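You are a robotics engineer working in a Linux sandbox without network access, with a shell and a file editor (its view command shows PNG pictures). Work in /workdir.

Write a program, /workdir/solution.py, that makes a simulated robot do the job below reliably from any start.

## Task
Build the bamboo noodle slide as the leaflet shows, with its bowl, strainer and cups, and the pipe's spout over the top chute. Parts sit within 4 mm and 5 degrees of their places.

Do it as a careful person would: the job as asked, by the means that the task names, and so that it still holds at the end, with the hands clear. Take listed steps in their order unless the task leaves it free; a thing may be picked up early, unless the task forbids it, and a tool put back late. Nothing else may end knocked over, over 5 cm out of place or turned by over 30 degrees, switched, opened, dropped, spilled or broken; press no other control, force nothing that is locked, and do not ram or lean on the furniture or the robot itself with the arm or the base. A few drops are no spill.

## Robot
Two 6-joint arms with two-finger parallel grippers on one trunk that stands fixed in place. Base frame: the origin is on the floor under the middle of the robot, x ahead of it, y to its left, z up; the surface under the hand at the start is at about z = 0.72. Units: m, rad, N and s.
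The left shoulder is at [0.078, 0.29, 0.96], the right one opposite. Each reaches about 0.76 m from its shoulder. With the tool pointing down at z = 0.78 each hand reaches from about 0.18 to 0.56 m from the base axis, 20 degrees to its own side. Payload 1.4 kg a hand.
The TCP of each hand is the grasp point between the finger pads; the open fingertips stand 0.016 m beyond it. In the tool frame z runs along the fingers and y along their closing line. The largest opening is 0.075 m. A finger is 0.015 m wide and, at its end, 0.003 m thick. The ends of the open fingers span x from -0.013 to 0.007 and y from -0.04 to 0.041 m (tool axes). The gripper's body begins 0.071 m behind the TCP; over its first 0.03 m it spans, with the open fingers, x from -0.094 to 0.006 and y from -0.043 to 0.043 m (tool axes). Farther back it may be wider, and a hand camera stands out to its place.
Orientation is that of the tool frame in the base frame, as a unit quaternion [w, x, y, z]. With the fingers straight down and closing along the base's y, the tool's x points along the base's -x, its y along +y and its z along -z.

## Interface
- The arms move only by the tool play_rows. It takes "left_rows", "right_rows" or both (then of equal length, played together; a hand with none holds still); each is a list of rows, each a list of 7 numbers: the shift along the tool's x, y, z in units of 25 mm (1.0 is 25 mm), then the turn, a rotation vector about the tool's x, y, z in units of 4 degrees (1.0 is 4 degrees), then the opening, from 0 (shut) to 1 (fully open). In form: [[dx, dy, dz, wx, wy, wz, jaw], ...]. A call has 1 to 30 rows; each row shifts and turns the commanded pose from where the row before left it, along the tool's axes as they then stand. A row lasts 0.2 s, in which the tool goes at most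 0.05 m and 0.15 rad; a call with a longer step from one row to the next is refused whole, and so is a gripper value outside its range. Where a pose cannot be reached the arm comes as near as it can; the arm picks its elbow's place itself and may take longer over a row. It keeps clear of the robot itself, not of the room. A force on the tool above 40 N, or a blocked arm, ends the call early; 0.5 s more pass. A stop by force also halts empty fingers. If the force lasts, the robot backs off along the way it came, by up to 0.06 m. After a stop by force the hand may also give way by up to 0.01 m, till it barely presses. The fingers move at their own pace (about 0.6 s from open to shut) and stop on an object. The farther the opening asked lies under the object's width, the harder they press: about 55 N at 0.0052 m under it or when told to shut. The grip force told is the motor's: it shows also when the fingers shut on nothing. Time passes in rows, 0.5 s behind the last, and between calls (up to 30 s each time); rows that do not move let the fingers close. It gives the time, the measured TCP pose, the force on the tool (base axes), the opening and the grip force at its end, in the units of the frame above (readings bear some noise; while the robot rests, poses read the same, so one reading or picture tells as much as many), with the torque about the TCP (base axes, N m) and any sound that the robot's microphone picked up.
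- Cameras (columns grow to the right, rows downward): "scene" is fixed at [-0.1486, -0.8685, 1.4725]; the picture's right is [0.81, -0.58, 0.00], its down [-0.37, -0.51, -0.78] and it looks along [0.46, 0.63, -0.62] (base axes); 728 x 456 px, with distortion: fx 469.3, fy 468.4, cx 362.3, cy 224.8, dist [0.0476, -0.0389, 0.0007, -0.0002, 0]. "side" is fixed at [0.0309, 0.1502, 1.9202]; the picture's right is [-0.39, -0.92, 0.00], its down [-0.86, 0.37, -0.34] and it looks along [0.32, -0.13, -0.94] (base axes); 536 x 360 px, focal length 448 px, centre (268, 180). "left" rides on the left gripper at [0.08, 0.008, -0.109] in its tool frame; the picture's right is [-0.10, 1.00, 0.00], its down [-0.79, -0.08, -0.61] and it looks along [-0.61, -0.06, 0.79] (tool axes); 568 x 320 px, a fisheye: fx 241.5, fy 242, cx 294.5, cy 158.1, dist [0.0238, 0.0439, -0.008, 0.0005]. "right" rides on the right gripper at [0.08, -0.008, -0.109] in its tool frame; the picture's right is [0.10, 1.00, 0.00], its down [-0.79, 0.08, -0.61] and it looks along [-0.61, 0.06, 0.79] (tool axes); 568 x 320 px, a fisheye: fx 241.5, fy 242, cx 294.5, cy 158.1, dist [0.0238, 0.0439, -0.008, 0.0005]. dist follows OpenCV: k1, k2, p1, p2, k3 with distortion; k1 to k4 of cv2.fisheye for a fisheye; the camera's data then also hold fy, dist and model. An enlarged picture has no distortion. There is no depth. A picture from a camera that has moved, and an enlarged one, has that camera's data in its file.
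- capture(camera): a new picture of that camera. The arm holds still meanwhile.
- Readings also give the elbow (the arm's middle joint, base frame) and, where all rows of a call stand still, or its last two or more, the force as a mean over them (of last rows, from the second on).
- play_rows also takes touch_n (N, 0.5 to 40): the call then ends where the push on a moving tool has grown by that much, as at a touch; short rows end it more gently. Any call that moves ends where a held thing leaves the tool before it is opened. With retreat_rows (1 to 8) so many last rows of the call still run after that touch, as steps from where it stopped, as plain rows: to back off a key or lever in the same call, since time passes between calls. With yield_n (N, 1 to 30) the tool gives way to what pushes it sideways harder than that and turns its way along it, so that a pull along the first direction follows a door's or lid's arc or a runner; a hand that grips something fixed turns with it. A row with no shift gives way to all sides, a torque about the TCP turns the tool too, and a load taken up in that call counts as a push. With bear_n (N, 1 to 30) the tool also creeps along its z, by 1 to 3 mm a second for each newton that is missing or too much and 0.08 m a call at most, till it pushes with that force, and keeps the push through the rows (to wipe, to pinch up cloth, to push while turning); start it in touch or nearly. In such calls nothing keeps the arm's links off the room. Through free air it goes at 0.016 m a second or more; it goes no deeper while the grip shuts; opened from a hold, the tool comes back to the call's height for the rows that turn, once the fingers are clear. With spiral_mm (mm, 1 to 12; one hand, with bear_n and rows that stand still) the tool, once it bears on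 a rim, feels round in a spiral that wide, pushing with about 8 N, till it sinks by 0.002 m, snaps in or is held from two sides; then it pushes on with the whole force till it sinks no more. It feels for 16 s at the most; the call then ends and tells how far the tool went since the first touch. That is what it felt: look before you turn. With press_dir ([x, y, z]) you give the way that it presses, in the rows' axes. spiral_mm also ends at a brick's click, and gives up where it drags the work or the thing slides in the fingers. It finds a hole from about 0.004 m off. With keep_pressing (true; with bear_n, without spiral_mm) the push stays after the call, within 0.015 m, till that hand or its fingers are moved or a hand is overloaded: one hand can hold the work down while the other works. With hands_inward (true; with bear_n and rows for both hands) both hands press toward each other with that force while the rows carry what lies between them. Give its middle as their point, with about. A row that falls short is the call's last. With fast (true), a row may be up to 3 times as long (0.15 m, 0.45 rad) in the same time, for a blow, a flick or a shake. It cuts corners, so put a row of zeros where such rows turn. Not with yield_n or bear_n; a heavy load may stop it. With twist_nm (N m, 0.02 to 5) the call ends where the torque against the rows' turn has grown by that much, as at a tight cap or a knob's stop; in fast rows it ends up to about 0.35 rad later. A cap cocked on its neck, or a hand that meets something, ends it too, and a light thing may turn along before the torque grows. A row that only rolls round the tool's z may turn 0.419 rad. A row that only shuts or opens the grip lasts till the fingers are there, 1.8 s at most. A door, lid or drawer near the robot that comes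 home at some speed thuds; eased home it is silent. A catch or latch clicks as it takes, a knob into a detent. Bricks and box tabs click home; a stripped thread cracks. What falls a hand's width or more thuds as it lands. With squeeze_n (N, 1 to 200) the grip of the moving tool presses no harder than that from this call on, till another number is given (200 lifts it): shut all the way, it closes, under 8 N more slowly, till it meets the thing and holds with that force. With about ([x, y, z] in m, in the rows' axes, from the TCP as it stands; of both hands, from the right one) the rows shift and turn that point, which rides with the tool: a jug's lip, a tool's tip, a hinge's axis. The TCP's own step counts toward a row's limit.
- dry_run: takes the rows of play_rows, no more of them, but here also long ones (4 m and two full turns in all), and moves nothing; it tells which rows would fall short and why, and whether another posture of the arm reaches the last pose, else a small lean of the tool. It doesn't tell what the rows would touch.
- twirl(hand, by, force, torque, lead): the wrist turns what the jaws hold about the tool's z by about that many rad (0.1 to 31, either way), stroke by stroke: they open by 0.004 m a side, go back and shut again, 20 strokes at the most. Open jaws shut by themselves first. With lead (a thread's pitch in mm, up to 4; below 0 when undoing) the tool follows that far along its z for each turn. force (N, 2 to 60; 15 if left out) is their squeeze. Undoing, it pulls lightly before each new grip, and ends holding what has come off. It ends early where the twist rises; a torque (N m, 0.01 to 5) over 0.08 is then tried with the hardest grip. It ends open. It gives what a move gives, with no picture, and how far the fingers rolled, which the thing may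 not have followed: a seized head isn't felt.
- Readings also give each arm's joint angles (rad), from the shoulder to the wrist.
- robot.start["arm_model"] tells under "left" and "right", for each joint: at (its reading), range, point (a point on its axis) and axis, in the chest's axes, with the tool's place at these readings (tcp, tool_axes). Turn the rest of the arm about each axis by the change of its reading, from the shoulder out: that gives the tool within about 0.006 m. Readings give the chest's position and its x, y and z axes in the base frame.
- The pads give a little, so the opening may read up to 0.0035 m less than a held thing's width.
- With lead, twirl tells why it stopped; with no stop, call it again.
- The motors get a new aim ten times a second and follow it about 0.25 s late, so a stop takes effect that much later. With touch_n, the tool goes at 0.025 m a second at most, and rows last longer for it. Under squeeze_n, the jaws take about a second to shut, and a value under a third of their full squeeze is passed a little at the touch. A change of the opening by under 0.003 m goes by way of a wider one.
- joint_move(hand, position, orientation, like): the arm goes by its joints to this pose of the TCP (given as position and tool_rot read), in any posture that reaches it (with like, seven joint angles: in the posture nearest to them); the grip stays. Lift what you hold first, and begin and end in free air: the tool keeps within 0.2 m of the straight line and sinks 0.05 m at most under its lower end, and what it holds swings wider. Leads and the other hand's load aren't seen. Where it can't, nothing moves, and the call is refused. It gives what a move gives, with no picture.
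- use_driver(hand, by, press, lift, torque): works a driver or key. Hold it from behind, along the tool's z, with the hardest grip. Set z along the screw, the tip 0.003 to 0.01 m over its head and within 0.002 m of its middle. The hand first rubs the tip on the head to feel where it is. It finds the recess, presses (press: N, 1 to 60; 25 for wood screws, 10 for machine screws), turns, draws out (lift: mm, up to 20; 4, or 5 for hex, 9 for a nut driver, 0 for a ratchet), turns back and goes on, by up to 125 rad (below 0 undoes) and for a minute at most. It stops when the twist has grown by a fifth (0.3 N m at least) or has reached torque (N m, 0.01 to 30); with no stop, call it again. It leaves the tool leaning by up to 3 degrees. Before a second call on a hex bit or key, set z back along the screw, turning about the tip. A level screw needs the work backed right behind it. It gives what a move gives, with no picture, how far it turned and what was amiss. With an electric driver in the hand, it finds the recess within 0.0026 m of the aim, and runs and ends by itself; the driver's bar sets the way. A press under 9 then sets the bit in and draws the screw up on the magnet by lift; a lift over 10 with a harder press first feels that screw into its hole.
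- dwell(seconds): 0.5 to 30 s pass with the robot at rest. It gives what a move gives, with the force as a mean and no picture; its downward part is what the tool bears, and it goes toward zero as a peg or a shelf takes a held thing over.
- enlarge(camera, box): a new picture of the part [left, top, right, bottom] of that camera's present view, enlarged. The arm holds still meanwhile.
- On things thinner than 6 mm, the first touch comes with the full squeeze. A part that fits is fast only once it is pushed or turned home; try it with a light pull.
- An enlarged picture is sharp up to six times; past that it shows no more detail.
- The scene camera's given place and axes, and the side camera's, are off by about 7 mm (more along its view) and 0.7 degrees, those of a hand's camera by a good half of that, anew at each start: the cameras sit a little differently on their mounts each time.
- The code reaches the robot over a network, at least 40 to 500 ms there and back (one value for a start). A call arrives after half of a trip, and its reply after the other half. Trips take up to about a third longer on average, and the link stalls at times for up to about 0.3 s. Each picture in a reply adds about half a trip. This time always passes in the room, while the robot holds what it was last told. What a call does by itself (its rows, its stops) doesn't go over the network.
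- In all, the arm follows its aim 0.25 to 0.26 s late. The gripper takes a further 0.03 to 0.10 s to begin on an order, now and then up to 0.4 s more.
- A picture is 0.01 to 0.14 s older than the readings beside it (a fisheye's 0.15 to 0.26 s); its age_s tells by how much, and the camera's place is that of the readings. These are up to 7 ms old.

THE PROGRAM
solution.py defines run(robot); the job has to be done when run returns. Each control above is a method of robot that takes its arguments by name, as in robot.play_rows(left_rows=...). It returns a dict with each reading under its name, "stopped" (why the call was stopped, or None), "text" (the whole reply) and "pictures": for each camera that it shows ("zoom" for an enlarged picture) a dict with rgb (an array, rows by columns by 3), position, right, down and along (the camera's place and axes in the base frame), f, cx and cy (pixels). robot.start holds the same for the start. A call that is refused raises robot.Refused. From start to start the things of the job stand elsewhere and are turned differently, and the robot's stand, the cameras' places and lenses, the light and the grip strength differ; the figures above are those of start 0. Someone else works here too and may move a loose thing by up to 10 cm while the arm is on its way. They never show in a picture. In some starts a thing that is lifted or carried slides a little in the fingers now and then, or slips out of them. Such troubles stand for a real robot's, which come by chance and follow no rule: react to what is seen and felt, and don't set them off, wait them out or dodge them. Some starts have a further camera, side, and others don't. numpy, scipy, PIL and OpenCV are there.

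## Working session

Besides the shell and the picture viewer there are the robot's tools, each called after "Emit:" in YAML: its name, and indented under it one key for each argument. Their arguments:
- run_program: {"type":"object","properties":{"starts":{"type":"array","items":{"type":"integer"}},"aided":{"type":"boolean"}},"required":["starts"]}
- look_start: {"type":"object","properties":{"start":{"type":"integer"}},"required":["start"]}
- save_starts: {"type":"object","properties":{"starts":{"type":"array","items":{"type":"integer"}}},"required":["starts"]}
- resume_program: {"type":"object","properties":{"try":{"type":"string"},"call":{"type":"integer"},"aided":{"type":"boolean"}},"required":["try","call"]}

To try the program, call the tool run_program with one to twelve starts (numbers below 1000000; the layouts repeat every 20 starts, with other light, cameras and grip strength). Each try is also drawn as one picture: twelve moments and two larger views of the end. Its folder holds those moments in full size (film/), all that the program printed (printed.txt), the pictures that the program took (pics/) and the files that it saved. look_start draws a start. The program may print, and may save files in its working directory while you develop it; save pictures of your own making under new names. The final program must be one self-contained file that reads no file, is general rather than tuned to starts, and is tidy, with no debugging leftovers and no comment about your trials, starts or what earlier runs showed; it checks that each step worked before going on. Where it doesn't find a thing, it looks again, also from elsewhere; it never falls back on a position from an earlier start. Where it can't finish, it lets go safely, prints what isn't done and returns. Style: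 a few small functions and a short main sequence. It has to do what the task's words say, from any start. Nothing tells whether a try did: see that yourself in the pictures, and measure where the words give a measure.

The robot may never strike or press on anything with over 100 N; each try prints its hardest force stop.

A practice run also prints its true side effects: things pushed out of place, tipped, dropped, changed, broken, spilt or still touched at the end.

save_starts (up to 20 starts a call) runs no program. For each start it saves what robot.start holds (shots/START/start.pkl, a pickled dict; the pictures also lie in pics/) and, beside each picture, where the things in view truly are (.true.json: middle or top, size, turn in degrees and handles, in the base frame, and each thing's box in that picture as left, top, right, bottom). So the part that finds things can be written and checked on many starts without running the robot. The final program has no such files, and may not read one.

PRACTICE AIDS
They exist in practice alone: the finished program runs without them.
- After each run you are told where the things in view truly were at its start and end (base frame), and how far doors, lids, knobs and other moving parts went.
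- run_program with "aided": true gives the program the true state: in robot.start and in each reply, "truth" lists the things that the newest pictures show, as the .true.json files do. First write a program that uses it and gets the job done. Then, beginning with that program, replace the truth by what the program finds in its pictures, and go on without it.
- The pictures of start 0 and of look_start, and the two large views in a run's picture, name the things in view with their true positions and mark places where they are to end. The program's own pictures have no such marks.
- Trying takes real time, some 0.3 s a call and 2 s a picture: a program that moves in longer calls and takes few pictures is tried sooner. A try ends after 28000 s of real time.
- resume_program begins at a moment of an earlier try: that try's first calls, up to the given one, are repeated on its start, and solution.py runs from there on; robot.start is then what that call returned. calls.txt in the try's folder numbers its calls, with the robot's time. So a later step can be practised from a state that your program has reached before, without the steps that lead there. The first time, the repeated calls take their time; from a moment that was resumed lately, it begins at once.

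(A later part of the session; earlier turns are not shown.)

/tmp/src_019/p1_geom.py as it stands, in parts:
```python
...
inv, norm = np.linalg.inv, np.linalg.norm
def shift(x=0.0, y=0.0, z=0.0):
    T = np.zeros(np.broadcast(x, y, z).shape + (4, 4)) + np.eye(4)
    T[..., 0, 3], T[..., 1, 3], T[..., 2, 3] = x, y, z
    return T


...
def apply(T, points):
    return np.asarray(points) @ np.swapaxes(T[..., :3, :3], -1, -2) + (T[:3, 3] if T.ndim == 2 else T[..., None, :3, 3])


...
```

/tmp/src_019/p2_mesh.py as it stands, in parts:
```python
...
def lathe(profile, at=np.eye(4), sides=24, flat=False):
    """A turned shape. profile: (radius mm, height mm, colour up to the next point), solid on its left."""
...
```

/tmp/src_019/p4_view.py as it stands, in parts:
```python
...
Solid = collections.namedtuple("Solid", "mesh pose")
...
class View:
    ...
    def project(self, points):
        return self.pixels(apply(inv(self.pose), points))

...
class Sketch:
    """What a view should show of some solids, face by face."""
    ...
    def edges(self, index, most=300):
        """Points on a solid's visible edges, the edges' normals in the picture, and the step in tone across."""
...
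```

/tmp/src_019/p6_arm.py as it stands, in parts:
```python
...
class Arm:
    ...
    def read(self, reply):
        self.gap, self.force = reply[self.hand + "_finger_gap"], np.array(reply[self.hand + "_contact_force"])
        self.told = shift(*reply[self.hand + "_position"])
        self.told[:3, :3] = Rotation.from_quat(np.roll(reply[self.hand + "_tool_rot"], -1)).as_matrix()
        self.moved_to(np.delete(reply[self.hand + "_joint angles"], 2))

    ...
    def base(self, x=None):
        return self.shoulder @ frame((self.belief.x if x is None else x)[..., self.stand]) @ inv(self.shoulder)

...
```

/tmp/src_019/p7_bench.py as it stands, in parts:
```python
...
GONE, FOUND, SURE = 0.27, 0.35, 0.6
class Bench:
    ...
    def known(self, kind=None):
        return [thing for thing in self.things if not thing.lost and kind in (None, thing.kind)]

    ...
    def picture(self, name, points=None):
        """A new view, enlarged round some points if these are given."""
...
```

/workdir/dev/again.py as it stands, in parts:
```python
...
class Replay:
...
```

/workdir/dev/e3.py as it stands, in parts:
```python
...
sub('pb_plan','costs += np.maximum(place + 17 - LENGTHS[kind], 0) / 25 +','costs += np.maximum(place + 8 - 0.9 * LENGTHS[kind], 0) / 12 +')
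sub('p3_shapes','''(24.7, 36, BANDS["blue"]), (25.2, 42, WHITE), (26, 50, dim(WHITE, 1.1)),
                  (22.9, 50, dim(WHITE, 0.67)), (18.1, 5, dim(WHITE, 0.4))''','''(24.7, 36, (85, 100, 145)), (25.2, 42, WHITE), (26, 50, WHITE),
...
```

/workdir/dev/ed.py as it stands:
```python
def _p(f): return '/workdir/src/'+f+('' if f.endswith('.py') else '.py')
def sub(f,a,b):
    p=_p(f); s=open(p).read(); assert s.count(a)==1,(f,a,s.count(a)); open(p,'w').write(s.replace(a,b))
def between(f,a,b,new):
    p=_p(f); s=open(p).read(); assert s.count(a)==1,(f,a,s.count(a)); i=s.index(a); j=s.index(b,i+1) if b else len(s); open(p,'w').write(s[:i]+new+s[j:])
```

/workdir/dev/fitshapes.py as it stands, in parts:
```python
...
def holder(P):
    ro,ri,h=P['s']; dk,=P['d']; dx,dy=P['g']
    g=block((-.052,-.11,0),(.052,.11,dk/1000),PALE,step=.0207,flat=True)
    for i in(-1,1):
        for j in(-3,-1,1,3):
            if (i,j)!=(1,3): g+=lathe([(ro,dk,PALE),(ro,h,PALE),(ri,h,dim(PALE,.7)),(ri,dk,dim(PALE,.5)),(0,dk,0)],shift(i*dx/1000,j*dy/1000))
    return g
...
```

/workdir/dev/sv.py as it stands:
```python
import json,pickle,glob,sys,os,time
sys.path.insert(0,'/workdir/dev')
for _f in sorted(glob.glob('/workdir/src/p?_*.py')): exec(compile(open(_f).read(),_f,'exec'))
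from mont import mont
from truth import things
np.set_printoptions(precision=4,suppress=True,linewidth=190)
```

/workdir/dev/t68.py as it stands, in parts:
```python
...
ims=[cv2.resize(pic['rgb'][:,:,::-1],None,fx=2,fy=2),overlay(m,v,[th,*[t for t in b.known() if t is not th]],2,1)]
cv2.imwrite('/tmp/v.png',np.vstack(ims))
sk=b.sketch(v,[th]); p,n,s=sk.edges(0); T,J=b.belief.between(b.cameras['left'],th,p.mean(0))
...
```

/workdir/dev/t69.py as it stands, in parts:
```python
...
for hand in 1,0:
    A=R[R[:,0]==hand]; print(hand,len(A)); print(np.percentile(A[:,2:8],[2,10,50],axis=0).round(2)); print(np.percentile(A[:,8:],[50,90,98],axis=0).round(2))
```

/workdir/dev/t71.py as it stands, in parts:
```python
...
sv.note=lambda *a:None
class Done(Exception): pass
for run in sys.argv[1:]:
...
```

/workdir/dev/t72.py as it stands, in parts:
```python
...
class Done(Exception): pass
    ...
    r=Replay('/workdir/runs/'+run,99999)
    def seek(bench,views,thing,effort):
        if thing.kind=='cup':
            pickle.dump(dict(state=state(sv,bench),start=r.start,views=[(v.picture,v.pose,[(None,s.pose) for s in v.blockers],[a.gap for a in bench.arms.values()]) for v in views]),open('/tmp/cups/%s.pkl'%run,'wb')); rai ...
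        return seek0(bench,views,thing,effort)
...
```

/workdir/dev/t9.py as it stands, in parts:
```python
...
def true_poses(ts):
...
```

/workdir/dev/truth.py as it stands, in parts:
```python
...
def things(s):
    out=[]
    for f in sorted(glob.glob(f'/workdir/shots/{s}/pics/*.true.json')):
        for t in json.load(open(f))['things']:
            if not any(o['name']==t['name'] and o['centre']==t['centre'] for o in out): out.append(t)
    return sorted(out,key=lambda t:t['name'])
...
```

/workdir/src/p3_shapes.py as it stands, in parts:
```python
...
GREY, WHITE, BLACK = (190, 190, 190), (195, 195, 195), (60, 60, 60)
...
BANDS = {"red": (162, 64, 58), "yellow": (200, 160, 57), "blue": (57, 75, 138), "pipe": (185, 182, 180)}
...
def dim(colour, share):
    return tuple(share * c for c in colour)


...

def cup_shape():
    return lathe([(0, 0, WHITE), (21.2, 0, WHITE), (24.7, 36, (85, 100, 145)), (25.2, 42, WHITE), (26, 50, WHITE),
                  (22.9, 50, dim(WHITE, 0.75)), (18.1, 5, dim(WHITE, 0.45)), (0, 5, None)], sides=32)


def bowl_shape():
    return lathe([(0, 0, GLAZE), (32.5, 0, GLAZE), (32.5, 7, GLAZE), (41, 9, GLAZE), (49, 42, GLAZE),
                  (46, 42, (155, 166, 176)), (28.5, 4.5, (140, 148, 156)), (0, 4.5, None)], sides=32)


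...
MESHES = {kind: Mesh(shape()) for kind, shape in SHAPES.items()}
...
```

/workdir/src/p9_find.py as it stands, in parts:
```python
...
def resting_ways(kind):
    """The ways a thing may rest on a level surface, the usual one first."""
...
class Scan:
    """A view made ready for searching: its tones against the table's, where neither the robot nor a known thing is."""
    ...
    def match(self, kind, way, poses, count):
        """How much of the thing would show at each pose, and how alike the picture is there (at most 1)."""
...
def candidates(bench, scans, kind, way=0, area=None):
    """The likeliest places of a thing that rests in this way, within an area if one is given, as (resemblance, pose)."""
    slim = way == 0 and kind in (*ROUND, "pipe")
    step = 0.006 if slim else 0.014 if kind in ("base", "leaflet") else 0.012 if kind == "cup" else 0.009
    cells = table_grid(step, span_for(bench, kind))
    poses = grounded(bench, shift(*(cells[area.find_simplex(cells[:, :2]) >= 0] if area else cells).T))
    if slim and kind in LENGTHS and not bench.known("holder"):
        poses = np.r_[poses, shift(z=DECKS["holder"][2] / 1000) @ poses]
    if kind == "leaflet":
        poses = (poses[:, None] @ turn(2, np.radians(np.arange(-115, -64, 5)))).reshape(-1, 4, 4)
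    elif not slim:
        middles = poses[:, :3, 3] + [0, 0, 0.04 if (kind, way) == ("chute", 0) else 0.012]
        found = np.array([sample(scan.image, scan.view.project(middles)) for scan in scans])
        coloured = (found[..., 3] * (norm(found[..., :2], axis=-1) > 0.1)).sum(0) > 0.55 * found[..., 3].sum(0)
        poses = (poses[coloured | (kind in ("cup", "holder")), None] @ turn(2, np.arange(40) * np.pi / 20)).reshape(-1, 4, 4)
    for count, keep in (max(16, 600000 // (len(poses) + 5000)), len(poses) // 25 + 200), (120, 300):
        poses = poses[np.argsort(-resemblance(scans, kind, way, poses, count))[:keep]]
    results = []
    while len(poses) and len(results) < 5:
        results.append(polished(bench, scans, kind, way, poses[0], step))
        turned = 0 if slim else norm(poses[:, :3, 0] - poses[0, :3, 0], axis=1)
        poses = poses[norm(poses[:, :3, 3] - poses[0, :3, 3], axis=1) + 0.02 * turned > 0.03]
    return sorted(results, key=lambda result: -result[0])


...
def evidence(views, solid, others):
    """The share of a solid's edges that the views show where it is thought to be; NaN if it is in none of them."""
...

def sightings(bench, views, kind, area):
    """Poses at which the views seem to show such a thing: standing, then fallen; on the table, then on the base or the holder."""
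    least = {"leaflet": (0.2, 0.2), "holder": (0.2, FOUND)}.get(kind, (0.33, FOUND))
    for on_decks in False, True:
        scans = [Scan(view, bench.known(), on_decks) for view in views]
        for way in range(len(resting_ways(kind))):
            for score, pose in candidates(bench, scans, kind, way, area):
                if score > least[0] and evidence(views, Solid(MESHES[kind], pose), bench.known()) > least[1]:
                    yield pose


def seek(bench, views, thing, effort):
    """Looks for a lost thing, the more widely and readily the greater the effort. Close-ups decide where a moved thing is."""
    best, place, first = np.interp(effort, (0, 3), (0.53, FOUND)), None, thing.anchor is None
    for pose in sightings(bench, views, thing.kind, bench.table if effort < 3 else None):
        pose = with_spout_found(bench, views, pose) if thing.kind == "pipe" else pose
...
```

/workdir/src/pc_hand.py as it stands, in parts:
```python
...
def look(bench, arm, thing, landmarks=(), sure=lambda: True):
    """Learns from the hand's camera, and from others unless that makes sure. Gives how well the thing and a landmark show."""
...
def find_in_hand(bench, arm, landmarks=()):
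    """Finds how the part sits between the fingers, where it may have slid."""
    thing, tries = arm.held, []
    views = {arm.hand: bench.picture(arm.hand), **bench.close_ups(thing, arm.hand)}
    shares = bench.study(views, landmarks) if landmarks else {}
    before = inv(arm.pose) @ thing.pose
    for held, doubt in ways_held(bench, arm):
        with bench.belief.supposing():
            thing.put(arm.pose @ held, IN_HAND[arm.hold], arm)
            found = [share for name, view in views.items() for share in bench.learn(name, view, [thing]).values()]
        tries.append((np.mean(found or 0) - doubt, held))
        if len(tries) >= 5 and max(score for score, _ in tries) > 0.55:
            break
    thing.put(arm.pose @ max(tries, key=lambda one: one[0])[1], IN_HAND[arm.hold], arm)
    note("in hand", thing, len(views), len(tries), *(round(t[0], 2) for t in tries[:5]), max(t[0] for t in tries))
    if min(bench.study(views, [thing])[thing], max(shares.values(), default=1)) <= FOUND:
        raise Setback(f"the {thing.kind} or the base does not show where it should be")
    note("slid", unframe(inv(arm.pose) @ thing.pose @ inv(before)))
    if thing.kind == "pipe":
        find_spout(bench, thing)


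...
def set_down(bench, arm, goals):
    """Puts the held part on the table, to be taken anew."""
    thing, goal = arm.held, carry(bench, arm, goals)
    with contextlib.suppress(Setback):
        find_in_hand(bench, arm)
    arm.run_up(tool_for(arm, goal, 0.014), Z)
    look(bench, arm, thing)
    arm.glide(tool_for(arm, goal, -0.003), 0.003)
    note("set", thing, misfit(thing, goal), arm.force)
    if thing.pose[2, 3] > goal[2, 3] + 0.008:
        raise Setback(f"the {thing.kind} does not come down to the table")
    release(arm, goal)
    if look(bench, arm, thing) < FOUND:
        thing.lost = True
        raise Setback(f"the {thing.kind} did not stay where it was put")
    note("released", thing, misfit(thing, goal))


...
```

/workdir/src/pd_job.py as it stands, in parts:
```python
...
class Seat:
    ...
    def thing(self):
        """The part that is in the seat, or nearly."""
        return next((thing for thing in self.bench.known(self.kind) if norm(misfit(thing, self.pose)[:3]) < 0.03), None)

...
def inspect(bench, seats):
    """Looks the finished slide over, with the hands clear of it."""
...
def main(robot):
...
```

```bash
cd /workdir/dev; export OMP_NUM_THREADS=1; sed -i 's/^P=\[.*/P=[(1,1.2,.67,.4,B0),(1,1.2,.6,.3,B2),(1.1,1.2,.6,.3,B0),(1,1.1,.6,.3,B0),(1,1.3,.67,.35,B2),(1.1,1.3,.7,.35,B2)]/' t74.py; (python t74.py 0 > /tmp/a &  python t74.py 1 > /tmp/b; wait); cat /tmp/a /tmp/b; grep -E "red" ../runs/017_start104/notes.txt | grep -v " see " | head -8
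```

```text
(1, 1.2, 0.67, 0.4, (57, 75, 138)) true [[0.32, 0.38, 0.46], [0.4, 0.44, 0.48]] false [[0.31, 0.34], [0.21, 0.24]] worst gap 0.05
(1.1, 1.2, 0.6, 0.3, (57, 75, 138)) true [[0.33, 0.4, 0.49], [0.41, 0.45, 0.48]] false [[0.3, 0.35], [0.21, 0.27]] worst gap 0.06
(1, 1.3, 0.67, 0.35, (70, 80, 115)) true [[0.33, 0.39, 0.48], [0.4, 0.43, 0.48]] false [[0.31, 0.36], [0.22, 0.24]] worst gap 0.05
(1, 1.2, 0.6, 0.3, (70, 80, 115)) true [[0.32, 0.4, 0.49], [0.39, 0.45, 0.48]] false [[0.32, 0.35], [0.22, 0.24]] worst gap 0.03
(1, 1.1, 0.6, 0.3, (57, 75, 138)) true [[0.31, 0.4, 0.49], [0.39, 0.46, 0.48]] false [[0.32, 0.37], [0.22, 0.27]] worst gap 0.02
(1.1, 1.3, 0.7, 0.35, (70, 80, 115)) true [[0.33, 0.39, 0.47], [0.4, 0.44, 0.47]] false [[0.3, 0.34], [0.22, 0.25]] worst gap 0.06
29 79s sought 2 red [ 0.372 -0.437  0.72 ]
29 79s sought 2 red [ 0.445 -0.205  0.72 ]
47 172s lowered cup [0.7 0.2 -0.6 | -0.0 0.1 -0.0] [0.9 0.  3.7]
55 177s stock red 0.367
77 230s lowered cup [0.2 1.3 -0.3 | 0.4 -0.1 -0.0] [ 0.3 -0.5  2.2]
85 235s stock red 0.276
109 291s lowered bowl [-0.2 1.3 -0.4 | -0.2 0.0 0.0] [0.6 0.  1.9]
117 296s stock red 0.308
```

```bash
cd /workdir/dev; cat > e5.py <<'E'
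from ed import *
between('p3_shapes','def cup_shape(','def bowl_shape(','''def cup_shape():
    wall = dim(WHITE, 1.08)
    return lathe([(0, 0, wall), (21.2, 0, wall), (24.7, 36, BANDS["blue"]), (25.2, 42, wall), (26, 50, dim(WHITE, 1.17)),
                  (22.9, 50, dim(WHITE, 0.62)), (18.1, 5, dim(WHITE, 0.32)), (0, 5, None)], sides=32)


''')
between('p9_find','def sightings(','def seek(','''def sightings(bench, views, kind, area):
    """Poses at which the views seem to show such a thing, the plain ones first: on the table, then on the base or the holder."""
    for on_decks in False, True:
        scans, doubtful = [Scan(view, bench.known(), on_decks) for view in views], []
        for way in range(len(resting_ways(kind))):
            for score, pose in candidates(bench, scans, kind, way, area):
                share = evidence(views, Solid(MESHES[kind], pose), bench.known()) if score > 0.2 else 0
                if share > FOUND and score + share > 1.05:
                    yield pose
                elif share > (0.2 if kind == "leaflet" else FOUND):
                    doubtful.append((score + share - 0.1 * (way > 0), pose))
        yield from (pose for _, pose in sorted(doubtful, key=lambda one: -one[0]))


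''')
sub('p9_find','len(results) < 5','len(results) < 8')
sub('pc_hand','max(shares.values(), default=1)) <= FOUND:','max(shares.values(), default=1)) < (FOUND if landmarks else GONE):')
sub('pc_hand','    if look(bench, arm, thing) < FOUND:\n        thing.lost','    if look(bench, arm, thing) < GONE:\n        thing.lost')
E
PYTHONPATH=. python e5.py; export OMP_NUM_THREADS=1; sed -i 's/^V=\[.*/V=[cup(1.1,.67,.4),MESHES["cup"]]/; s/A\[:,2:8\]/A[:,2:4]/; s/A\[:,8:\]/A[:,4:]/' t69.py; (python t71.py 019_start306 017_start115 018_start217 019_start315 017_start104 019_start304 018_start214 > /tmp/a &  (python t69.py; python t71.py 019_start310 017_start105 018_start208 017_start118) > /tmp/b; wait) & sleep 575; cat /tmp/a /tmp/b
```

```text
1 227
[[0.35 0.36]
 [0.43 0.45]
 [0.54 0.55]]
[[0.13 0.13]
 [0.24 0.24]
 [0.65 0.66]]
0 35
[[0.41 0.42]
 [0.45 0.45]
 [0.55 0.55]]
[[0.13 0.14]
 [0.18 0.19]
 [0.2  0.21]]Traceback (most recent call last):
  File "/workdir/dev/t71.py", line 23, in <module>
    P=np.array([T[:2,3] for k,T in TP]); margin=min(m for m in (0,.02,.04,.06,.08,1) if m==1 or any((b.table.find_simplex(P+m*np.array(d))<0).any() for d in((1,0),(-1,0),(0,1),(0,-1))))
                                                ~~~^^^^^^^^^^^^^^^^^^^^^^^^^^^^^^^^^^^^^^^^^^^^^^^^^^^^^^^^^^^^^^^^^^^^^^^^^^^^^^^^^^^^^^^^^^^^^^^^^^^^^^^^^^^^^^^^^^^^^^^^^^^^^^^^^^^^^^
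  File "/workdir/dev/t71.py", line 23, in <genexpr>
    P=np.array([T[:2,3] for k,T in TP]); margin=min(m for m in (0,.02,.04,.06,.08,1) if m==1 or any((b.table.find_simplex(P+m*np.array(d))<0).any() for d in((1,0),(-1,0),(0,1),(0,-1))))
                                                                                                ~~~^^^^^^^^^^^^^^^^^^^^^^^^^^^^^^^^^^^^^^^^^^^^^^^^^^^^^^^^^^^^^^^^^^^^^^^^^^^^^^^^^^^^^
  File "/workdir/dev/t71.py", line 23, in <genexpr>
    P=np.array([T[:2,3] for k,T in TP]); margin=min(m for m in (0,.02,.04,.06,.08,1) if m==1 or any((b.table.find_simplex(P+m*np.array(d))<0).any() for d in((1,0),(-1,0),(0,1),(0,-1))))
                                                                                                     ^^^^^^^^^^^^^^^^^^^^
AttributeError: 'NoneType' object has no attribute 'find_simplex'
Traceback (most recent call last):
  File "/workdir/dev/t71.py", line 23, in <module>
    P=np.array([T[:2,3] for k,T in TP]); margin=min(m for m in (0,.02,.04,.06,.08,1) if m==1 or any((b.table.find_simplex(P+m*np.array(d))<0).any() for d in((1,0),(-1,0),(0,1),(0,-1))))
                                                ~~~^^^^^^^^^^^^^^^^^^^^^^^^^^^^^^^^^^^^^^^^^^^^^^^^^^^^^^^^^^^^^^^^^^^^^^^^^^^^^^^^^^^^^^^^^^^^^^^^^^^^^^^^^^^^^^^^^^^^^^^^^^^^^^^^^^^^^^
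  File "/workdir/dev/t71.py", line 23, in <genexpr>
    P=np.array([T[:2,3] for k,T in TP]); margin=min(m for m in (0,.02,.04,.06,.08,1) if m==1 or any((b.table.find_simplex(P+m*np.array(d))<0).any() for d in((1,0),(-1,0),(0,1),(0,-1))))
                                                                                                ~~~^^^^^^^^^^^^^^^^^^^^^^^^^^^^^^^^^^^^^^^^^^^^^^^^^^^^^^^^^^^^^^^^^^^^^^^^^^^^^^^^^^^^^
  File "/workdir/dev/t71.py", line 23, in <genexpr>
    P=np.array([T[:2,3] for k,T in TP]); margin=min(m for m in (0,.02,.04,.06,.08,1) if m==1 or any((b.table.find_simplex(P+m*np.array(d))<0).any() for d in((1,0),(-1,0),(0,1),(0,-1))))
                                                                                                     ^^^^^^^^^^^^^^^^^^^^
AttributeError: 'NoneType' object has no attribute 'find_simplex'
```

```bash
cd /workdir/dev; export OMP_NUM_THREADS=1; python - <<'E'
s=open('t71.py').read()
s=s.replace("class Done","""import inspect
_new=sv.candidates; _ns=sv.__dict__; exec(inspect.getsource(_new).replace('len(results) < 8','len(results) < 5').replace('def candidates','def old_candidates'),_ns)
sv.candidates=lambda b,s,k,*a:(sv.old_candidates if k=='base' else _new)(b,s,k,*a)
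class Done""")
open('t71.py','w').write(s)
E
(python t71.py 019_start306 017_start115 018_start217 019_start315 017_start104 019_start304  > /tmp/a 2>&1 &  python t71.py 019_start310 017_start105 018_start208 017_start118 018_start214 018_start200 > /tmp/b 2>&1; wait) & sleep 575; cat /tmp/a /tmp/b
```

```text
019_start306 27 75s ok margin 0.08 yellow(7,0) blue(6,0) holder(6,0) pipe(6,19) bowl(8,0)
017_start115 26 86s ok margin 1 pipe(3,-11)
018_start217 30 80s ok margin 1 strainer(6,0) yellow(6,0) blue(7,0) blue(7,0) pipe(10,1) red(9,0) cup(6,0)
019_start315 28 86s ok margin 1 pipe(1,-17)
017_start104 29 73s ok margin 1 bowl(6,0) red(6,0)
019_start304 29 62s ok margin 1
019_start310 29 76s ok margin 1
017_start105 26 83s ok margin 1 strainer(8,0) yellow(6,0) yellow(8,0) blue(8,0) blue(6,0) holder(7,0) pipe(12,-5) bowl(14,0) red(9,0) red(12,0)
018_start208 30 104s DIVERGED (30, 'joint_move', 'capture') margin 1 red LOST
017_start118 28 57s ok margin 1 yellow(7,0) blue(6,0) blue(7,0) holder(8,-1) pipe(6,0) bowl(11,0) red(7,0) red(6,0)
018_start214 29 75s ok margin 1
018_start200 28 82s ok margin 0.08
```

```bash
cd /workdir/dev; export OMP_NUM_THREADS=1; grep -h 208 /tmp/t71?.out; grep -E "sought|sighted" ../runs/018_start208/notes.txt | head -18 | tail -9; cat > t75.py <<'E'
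exec(open('t71.py').read().split('for run in')[0])
run,kind=sys.argv[1:3]; r=Replay('/workdir/runs/'+run,99999); seek0=sv.seek; n=[0]
def seek(bench,views,thing,effort):
    if thing.kind==kind:
        for on in False,True:
            scans=[Scan(v,bench.known(),on) for v in views]
            for s,P in _new(bench,scans,kind,0,bench.table): print(on,'%.2f %.2f'%(s,evidence(views,Solid(thing.mesh,P),bench.known())),P[:3,3])
        TP=true_poses(things(int(run.split('start')[1])%20)); C=bench.base.pose@inv(dict(TP)['base'])
        for k,T in TP:
            if k==kind: T=C@T; print('true',T[:3,3],[round(float(evidence([v],Solid(thing.mesh,T),bench.known())),2) for v in views],[np.round(sc.match(kind,0,T[None],160),2).ravel().tolist() for sc in scans])
        n[0]+=1
        if n[0]==2: raise Done
    seek0(bench,views,thing,effort)
sv.seek=seek
try: sv.main(r)
except Done: pass
E
python t75.py 018_start208 red
```

```text
018_start208 30 118s DIVERGED (30, 'joint_move', 'capture') margin 1 cup LOST
27 66s sought 2 yellow [ 0.578 -0.377  0.734]
27 66s sighted yellow [ 0.573 -0.435  0.734] 1 nan
27 66s sought 2 yellow [ 0.573 -0.435  0.734]
27 66s sighted blue [ 0.636 -0.383  0.734] 1 nan
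27 66s sought 2 blue [ 0.636 -0.383  0.734]
27 66s sighted blue [ 0.633 -0.44   0.734] 1 nan
27 66s sought 2 blue [ 0.633 -0.44   0.734]
27 66s sighted holder [ 0.606 -0.407  0.72 ] 1 nan
27 66s sought 2 holder [ 0.606 -0.407  0.72 ]
False 0.72 0.68 [ 0.3688 -0.2323  0.72  ]
False 0.43 0.11 [ 0.2319 -0.4876  0.72  ]
False 0.43 0.12 [ 0.2344 -0.4968  0.72  ]
False 0.43 0.17 [ 0.291  -0.8046  0.72  ]
False 0.43 0.19 [ 0.29   -0.8037  0.72  ]
False 0.41 0.11 [ 0.2373 -0.2768  0.72  ]
False 0.41 0.12 [ 0.2379 -0.1094  0.72  ]
False 0.39 0.20 [ 0.2894 -0.7483  0.72  ]
True 0.72 0.66 [ 0.3687 -0.232   0.72  ]
True 0.58 0.26 [ 0.6809 -0.4338  0.734 ]
True 0.43 0.11 [ 0.2318 -0.4873  0.72  ]
True 0.43 0.16 [ 0.2905 -0.8062  0.72  ]
True 0.43 0.10 [ 0.2342 -0.4948  0.72  ]
True 0.41 0.11 [ 0.5253 -0.0752  0.739 ]
True 0.41 0.13 [ 0.5477 -0.382   0.734 ]
True 0.40 0.13 [ 0.237  -0.2766  0.72  ]
true [ 0.3683 -0.2312  0.72  ] [0.65, 0.66, 0.68, nan, 0.55, 0.61, 0.55, 0.65, 0.81, 0.66, 0.88, nan] [[1.0, 0.15], [1.0, 0.68], [0.98, 0.81], [0.02, 0.81], [1.0, 0.84], [1.0, 0.74], [1.0, 0.74], [0.98, 0.86], [1.0, 0.94], [0.29, 0.87], [1.0, 0.82], [0.0, 0.0]]
true [ 0.6789 -0.4333  0.734 ] [0.09, 0.54, nan, nan, nan, nan, nan, 0.62, nan, nan, nan, nan] [[0.07, 0.32], [0.96, 0.73], [0.04, 0.63], [0.01, 0.52], [0.0, 0.15], [0.0, 0.23], [0.0, 0.26], [0.04, 0.66], [0.0, 0.0], [0.0, 0.0], [0.0, 0.0], [0.0, 0.24]]
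False 0.43 0.12 [ 0.232  -0.4879  0.72  ]
False 0.43 0.11 [ 0.2342 -0.4961  0.72  ]
False 0.43 0.14 [ 0.2916 -0.8039  0.72  ]
False 0.43 0.16 [ 0.2931 -0.8007  0.72  ]
False 0.41 0.13 [ 0.2371 -0.2767  0.72  ]
False 0.41 0.13 [ 0.2374 -0.1096  0.72  ]
False 0.40 0.15 [ 0.2374 -0.3271  0.72  ]
False 0.39 0.18 [ 0.2897 -0.7483  0.72  ]
True 0.58 0.42 [ 0.6812 -0.4338  0.734 ]
True 0.43 0.11 [ 0.2318 -0.4881  0.72  ]
True 0.43 0.15 [ 0.2909 -0.8048  0.72  ]
True 0.42 0.12 [ 0.2347 -0.5     0.72  ]
True 0.41 0.12 [ 0.59  -0.183  0.739]
True 0.41 0.11 [ 0.5255 -0.0747  0.739 ]
True 0.41 0.16 [ 0.5488 -0.3845  0.734 ]
True 0.40 0.14 [ 0.2372 -0.276   0.72  ]
true [ 0.3683 -0.2312  0.72  ] [0.48, 0.75, 0.69, nan, 0.55, 0.48, 0.6, 0.64, 0.73, 0.62, nan, nan] [[0.0, 0.04], [0.0, -0.03], [0.0, -0.01], [0.0, 0.13], [0.0, 0.08], [0.0, 0.13], [0.0, 0.03], [0.0, 0.01], [0.0, 0.04], [0.0, 0.18], [0.0, 0.48], [0.0, 0.0]]
true [ 0.6789 -0.4333  0.734 ] [0.09, 0.54, nan, nan, nan, nan, nan, 0.62, nan, nan, nan, nan] [[0.07, 0.32], [0.96, 0.73], [0.04, 0.63], [0.01, 0.52], [0.0, 0.15], [0.0, 0.23], [0.0, 0.26], [0.04, 0.66], [0.0, 0.0], [0.0, 0.0], [0.0, 0.0], [0.0, 0.24]]
```

```bash
cd /workdir/dev; export OMP_NUM_THREADS=1; cat > t76.py <<'E'
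exec(open('t71.py').read().split('for run in')[0])
run,kind='018_start208','red'; r=Replay('/workdir/runs/'+run,99999); seek0=sv.seek
def seek(bench,views,thing,effort):
    if thing.kind==kind:
        g=np.random.default_rng(0)
        for k in range(8):
            T=shift(.681,-.4338,.734)@shift(*g.normal(0,.001,2)); out=[]
            for j,v in enumerate(views):
                n=len(Sketch(v,[Solid(thing.mesh,T),*bench.known()]).edges(0)[0])
                if n>=14: out.append('%d:n%d %.2f'%(j,n,evidence([v],Solid(thing.mesh,T),bench.known())))
            print(*out)
        S=[Solid(thing.mesh,T),*bench.known()]; ims=[]
        for j in 0,1,7,10:
            v=views[j]; u=v.project(T[:3,3]+[0,0,.02]).astype(int); im=cv2.resize(v.picture['rgb'][:,:,::-1],None,fx=6,fy=6,interpolation=cv2.INTER_CUBIC)
            for p in v.project(apply(T,Sketch(v,S).edges(0)[0])): cv2.circle(im,tuple(np.round((p+.5)*6).astype(int)),1,(255,0,255),-1)
            ims.append(cv2.getRectSubPix(im,(360,360),tuple(map(float,u*6))))
        cv2.imwrite('/tmp/v.png',np.hstack(ims)); raise Done
    seek0(bench,views,thing,effort)
sv.seek=seek
try: sv.main(r)
except Done: pass
E
python t76.py
```

```text
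0:n18 0.42 1:n22 0.59 7:n14 0.71
0:n19 0.51 1:n20 0.41 7:n14 0.70
0:n19 0.39 1:n21 0.47 7:n15 0.67
0:n21 0.48 1:n20 0.68 7:n15 0.67
0:n20 0.04 1:n20 0.56 7:n14 0.78
0:n19 0.45 1:n20 0.45 7:n15 0.66
0:n14 0.06 1:n20 0.57 7:n14 0.80
0:n19 0.07 1:n19 0.48 7:n15 0.67
```

View /tmp/v.png

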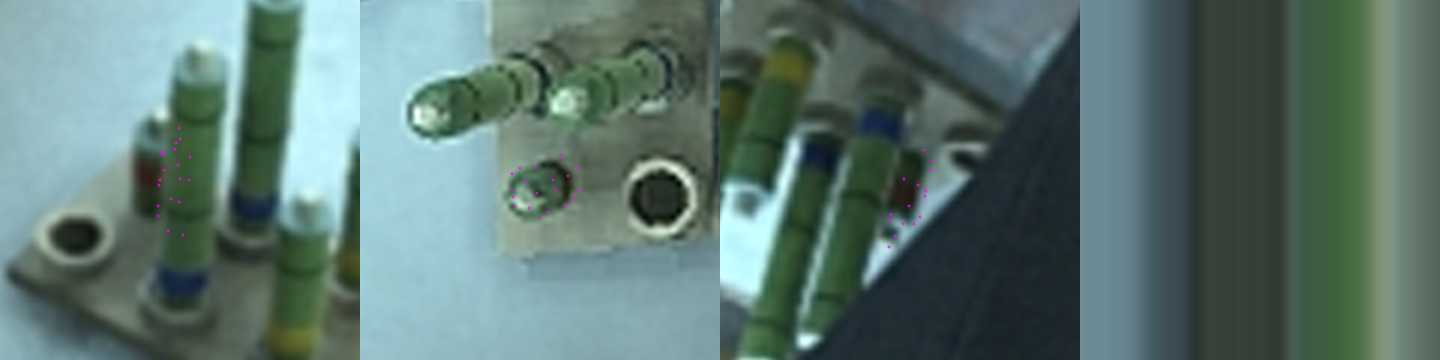

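```bash
cd /workdir; ls; wc -l src/*.py; cat dev/rec.py; cat dev/build.sh; cat dev/drop.py
```

```text
dev
pics
runs
shots
solution.py
src
start0
v
  111 src/p1_geom.py
   60 src/p2_mesh.py
  162 src/p3_shapes.py
  197 src/p4_view.py
   71 src/p5_belief.py
  191 src/p6_arm.py
   88 src/p7_bench.py
  125 src/p8_route.py
  233 src/p9_find.py
  104 src/pa_survey.py
  184 src/pb_plan.py
  230 src/pc_hand.py
  160 src/pd_job.py
 1916 total


import pickle, time, traceback
class Recorder:
    def __init__(self, robot): self.robot, self.start, self.Refused, self.log = robot, robot.start, robot.Refused, [('start', {}, robot.start)]
    def __getattr__(self, name):
        def call(**k):
            try: r = getattr(self.robot, name)(**k)
            except self.Refused as e: self.log.append((name, k, str(e))); raise
            self.log.append((name, k, r)); return r
        return call
NOTES, REC = [], []
def _show(a):
    if isinstance(a, Thing): return a.kind
    if isinstance(a, np.ndarray) and a.dtype == complex: return str(a.real.round().astype(int))
    if isinstance(a, np.ndarray) and a.shape == (6,): return '[%.1f %.1f %.1f | %.1f %.1f %.1f]' % (*(a[:3] * 1e3), *np.degrees(a[3:]))
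    if isinstance(a, np.ndarray): return str(a.round(3 if abs(a).max() < 1 else 1))
    return '%.3g' % a if isinstance(a, (float, np.floating)) else str(a)
def note(*a):
    log = REC[0].log if REC else []
    NOTES.append('%d %.0fs ' % (len(log) - 1, next((r['time'] for _, _, r in log[::-1] if isinstance(r, dict) and 'time' in r), 0)) + ' '.join(map(_show, a)))
_learn = Bench.learn
def _traced(self, name, view, things):
    shares = _learn(self, name, view, things)
    note('   see', name, *('%s %.2f' % (getattr(t, 'kind', 'hand'), v) for t, v in shares.items()))
    return shares
Bench.learn = _traced
def run(robot):
    rec = Recorder(robot); REC[:] = [rec]; NOTES.clear()
    import os; open('t0.txt','w').write(os.getcwd())
    try: main(rec)
    except Exception: note(traceback.format_exc()); print(traceback.format_exc()[-400:])
    finally: pickle.dump(rec.log, open('log.pkl', 'wb')); open('notes.txt', 'w').write('\n'.join(NOTES) + '\n')
#!/bin/bash
cd /workdir; export LC_ALL=C; cat src/p?_*.py "$@" > solution.py; python -c "import solution" && wc -l solution.py


import os
PLANS = {300: 'cup pipe', 305: 'bowl blue', 306: 'strainer yellow', 310: 'red chute chute', 312: 'cup chute', 315: 'strainer pipe', 318: 'bowl red',
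         319: 'yellow blue', 304: 'cup strainer', 314: 'pipe chute', 316: 'blue strainer', 308: 'yellow cup'}
DROPS, ARMED, DICE = [], [], np.random.default_rng(1)
_carry = carry
def carry(bench, arm, goals):
    if arm.held.kind in DROPS:
        DROPS.remove(arm.held.kind); ARMED.append(arm)
    return _carry(bench, arm, goals)
def _play(self, **k):
    if not ARMED: return Recorder.__getattr__(self, 'play_rows')(**k)
    arm = ARMED.pop(); key = arm.hand + '_rows'; n = int(DICE.integers(1, 5)); rows = np.array(k[key])[:n + 3]
    rows[min(n, len(rows) - 1):, 6] = min((arm.gap + 0.012) / 0.075, 1); rows[n:, :6] *= 0.5
    self.robot.play_rows(**{key: rows.tolist()})
    r = dict(self.robot.play_rows(**{key: [[0] * 7] * 3})); r['stopped'] = 'forced drop'
    self.log.append(('play_rows', k, r)); note('DROP', arm.held, n, arm.held.pose[:3, 3]); return r
Recorder.play_rows = _play
_run = run
def run(robot):
    global DICE
    n = int(os.getcwd().split('start')[-1]) if 'start' in os.getcwd() else 0
    DROPS[:] = PLANS.get(n, '').split(); ARMED.clear(); DICE = np.random.default_rng(n)
    _run(robot)
```

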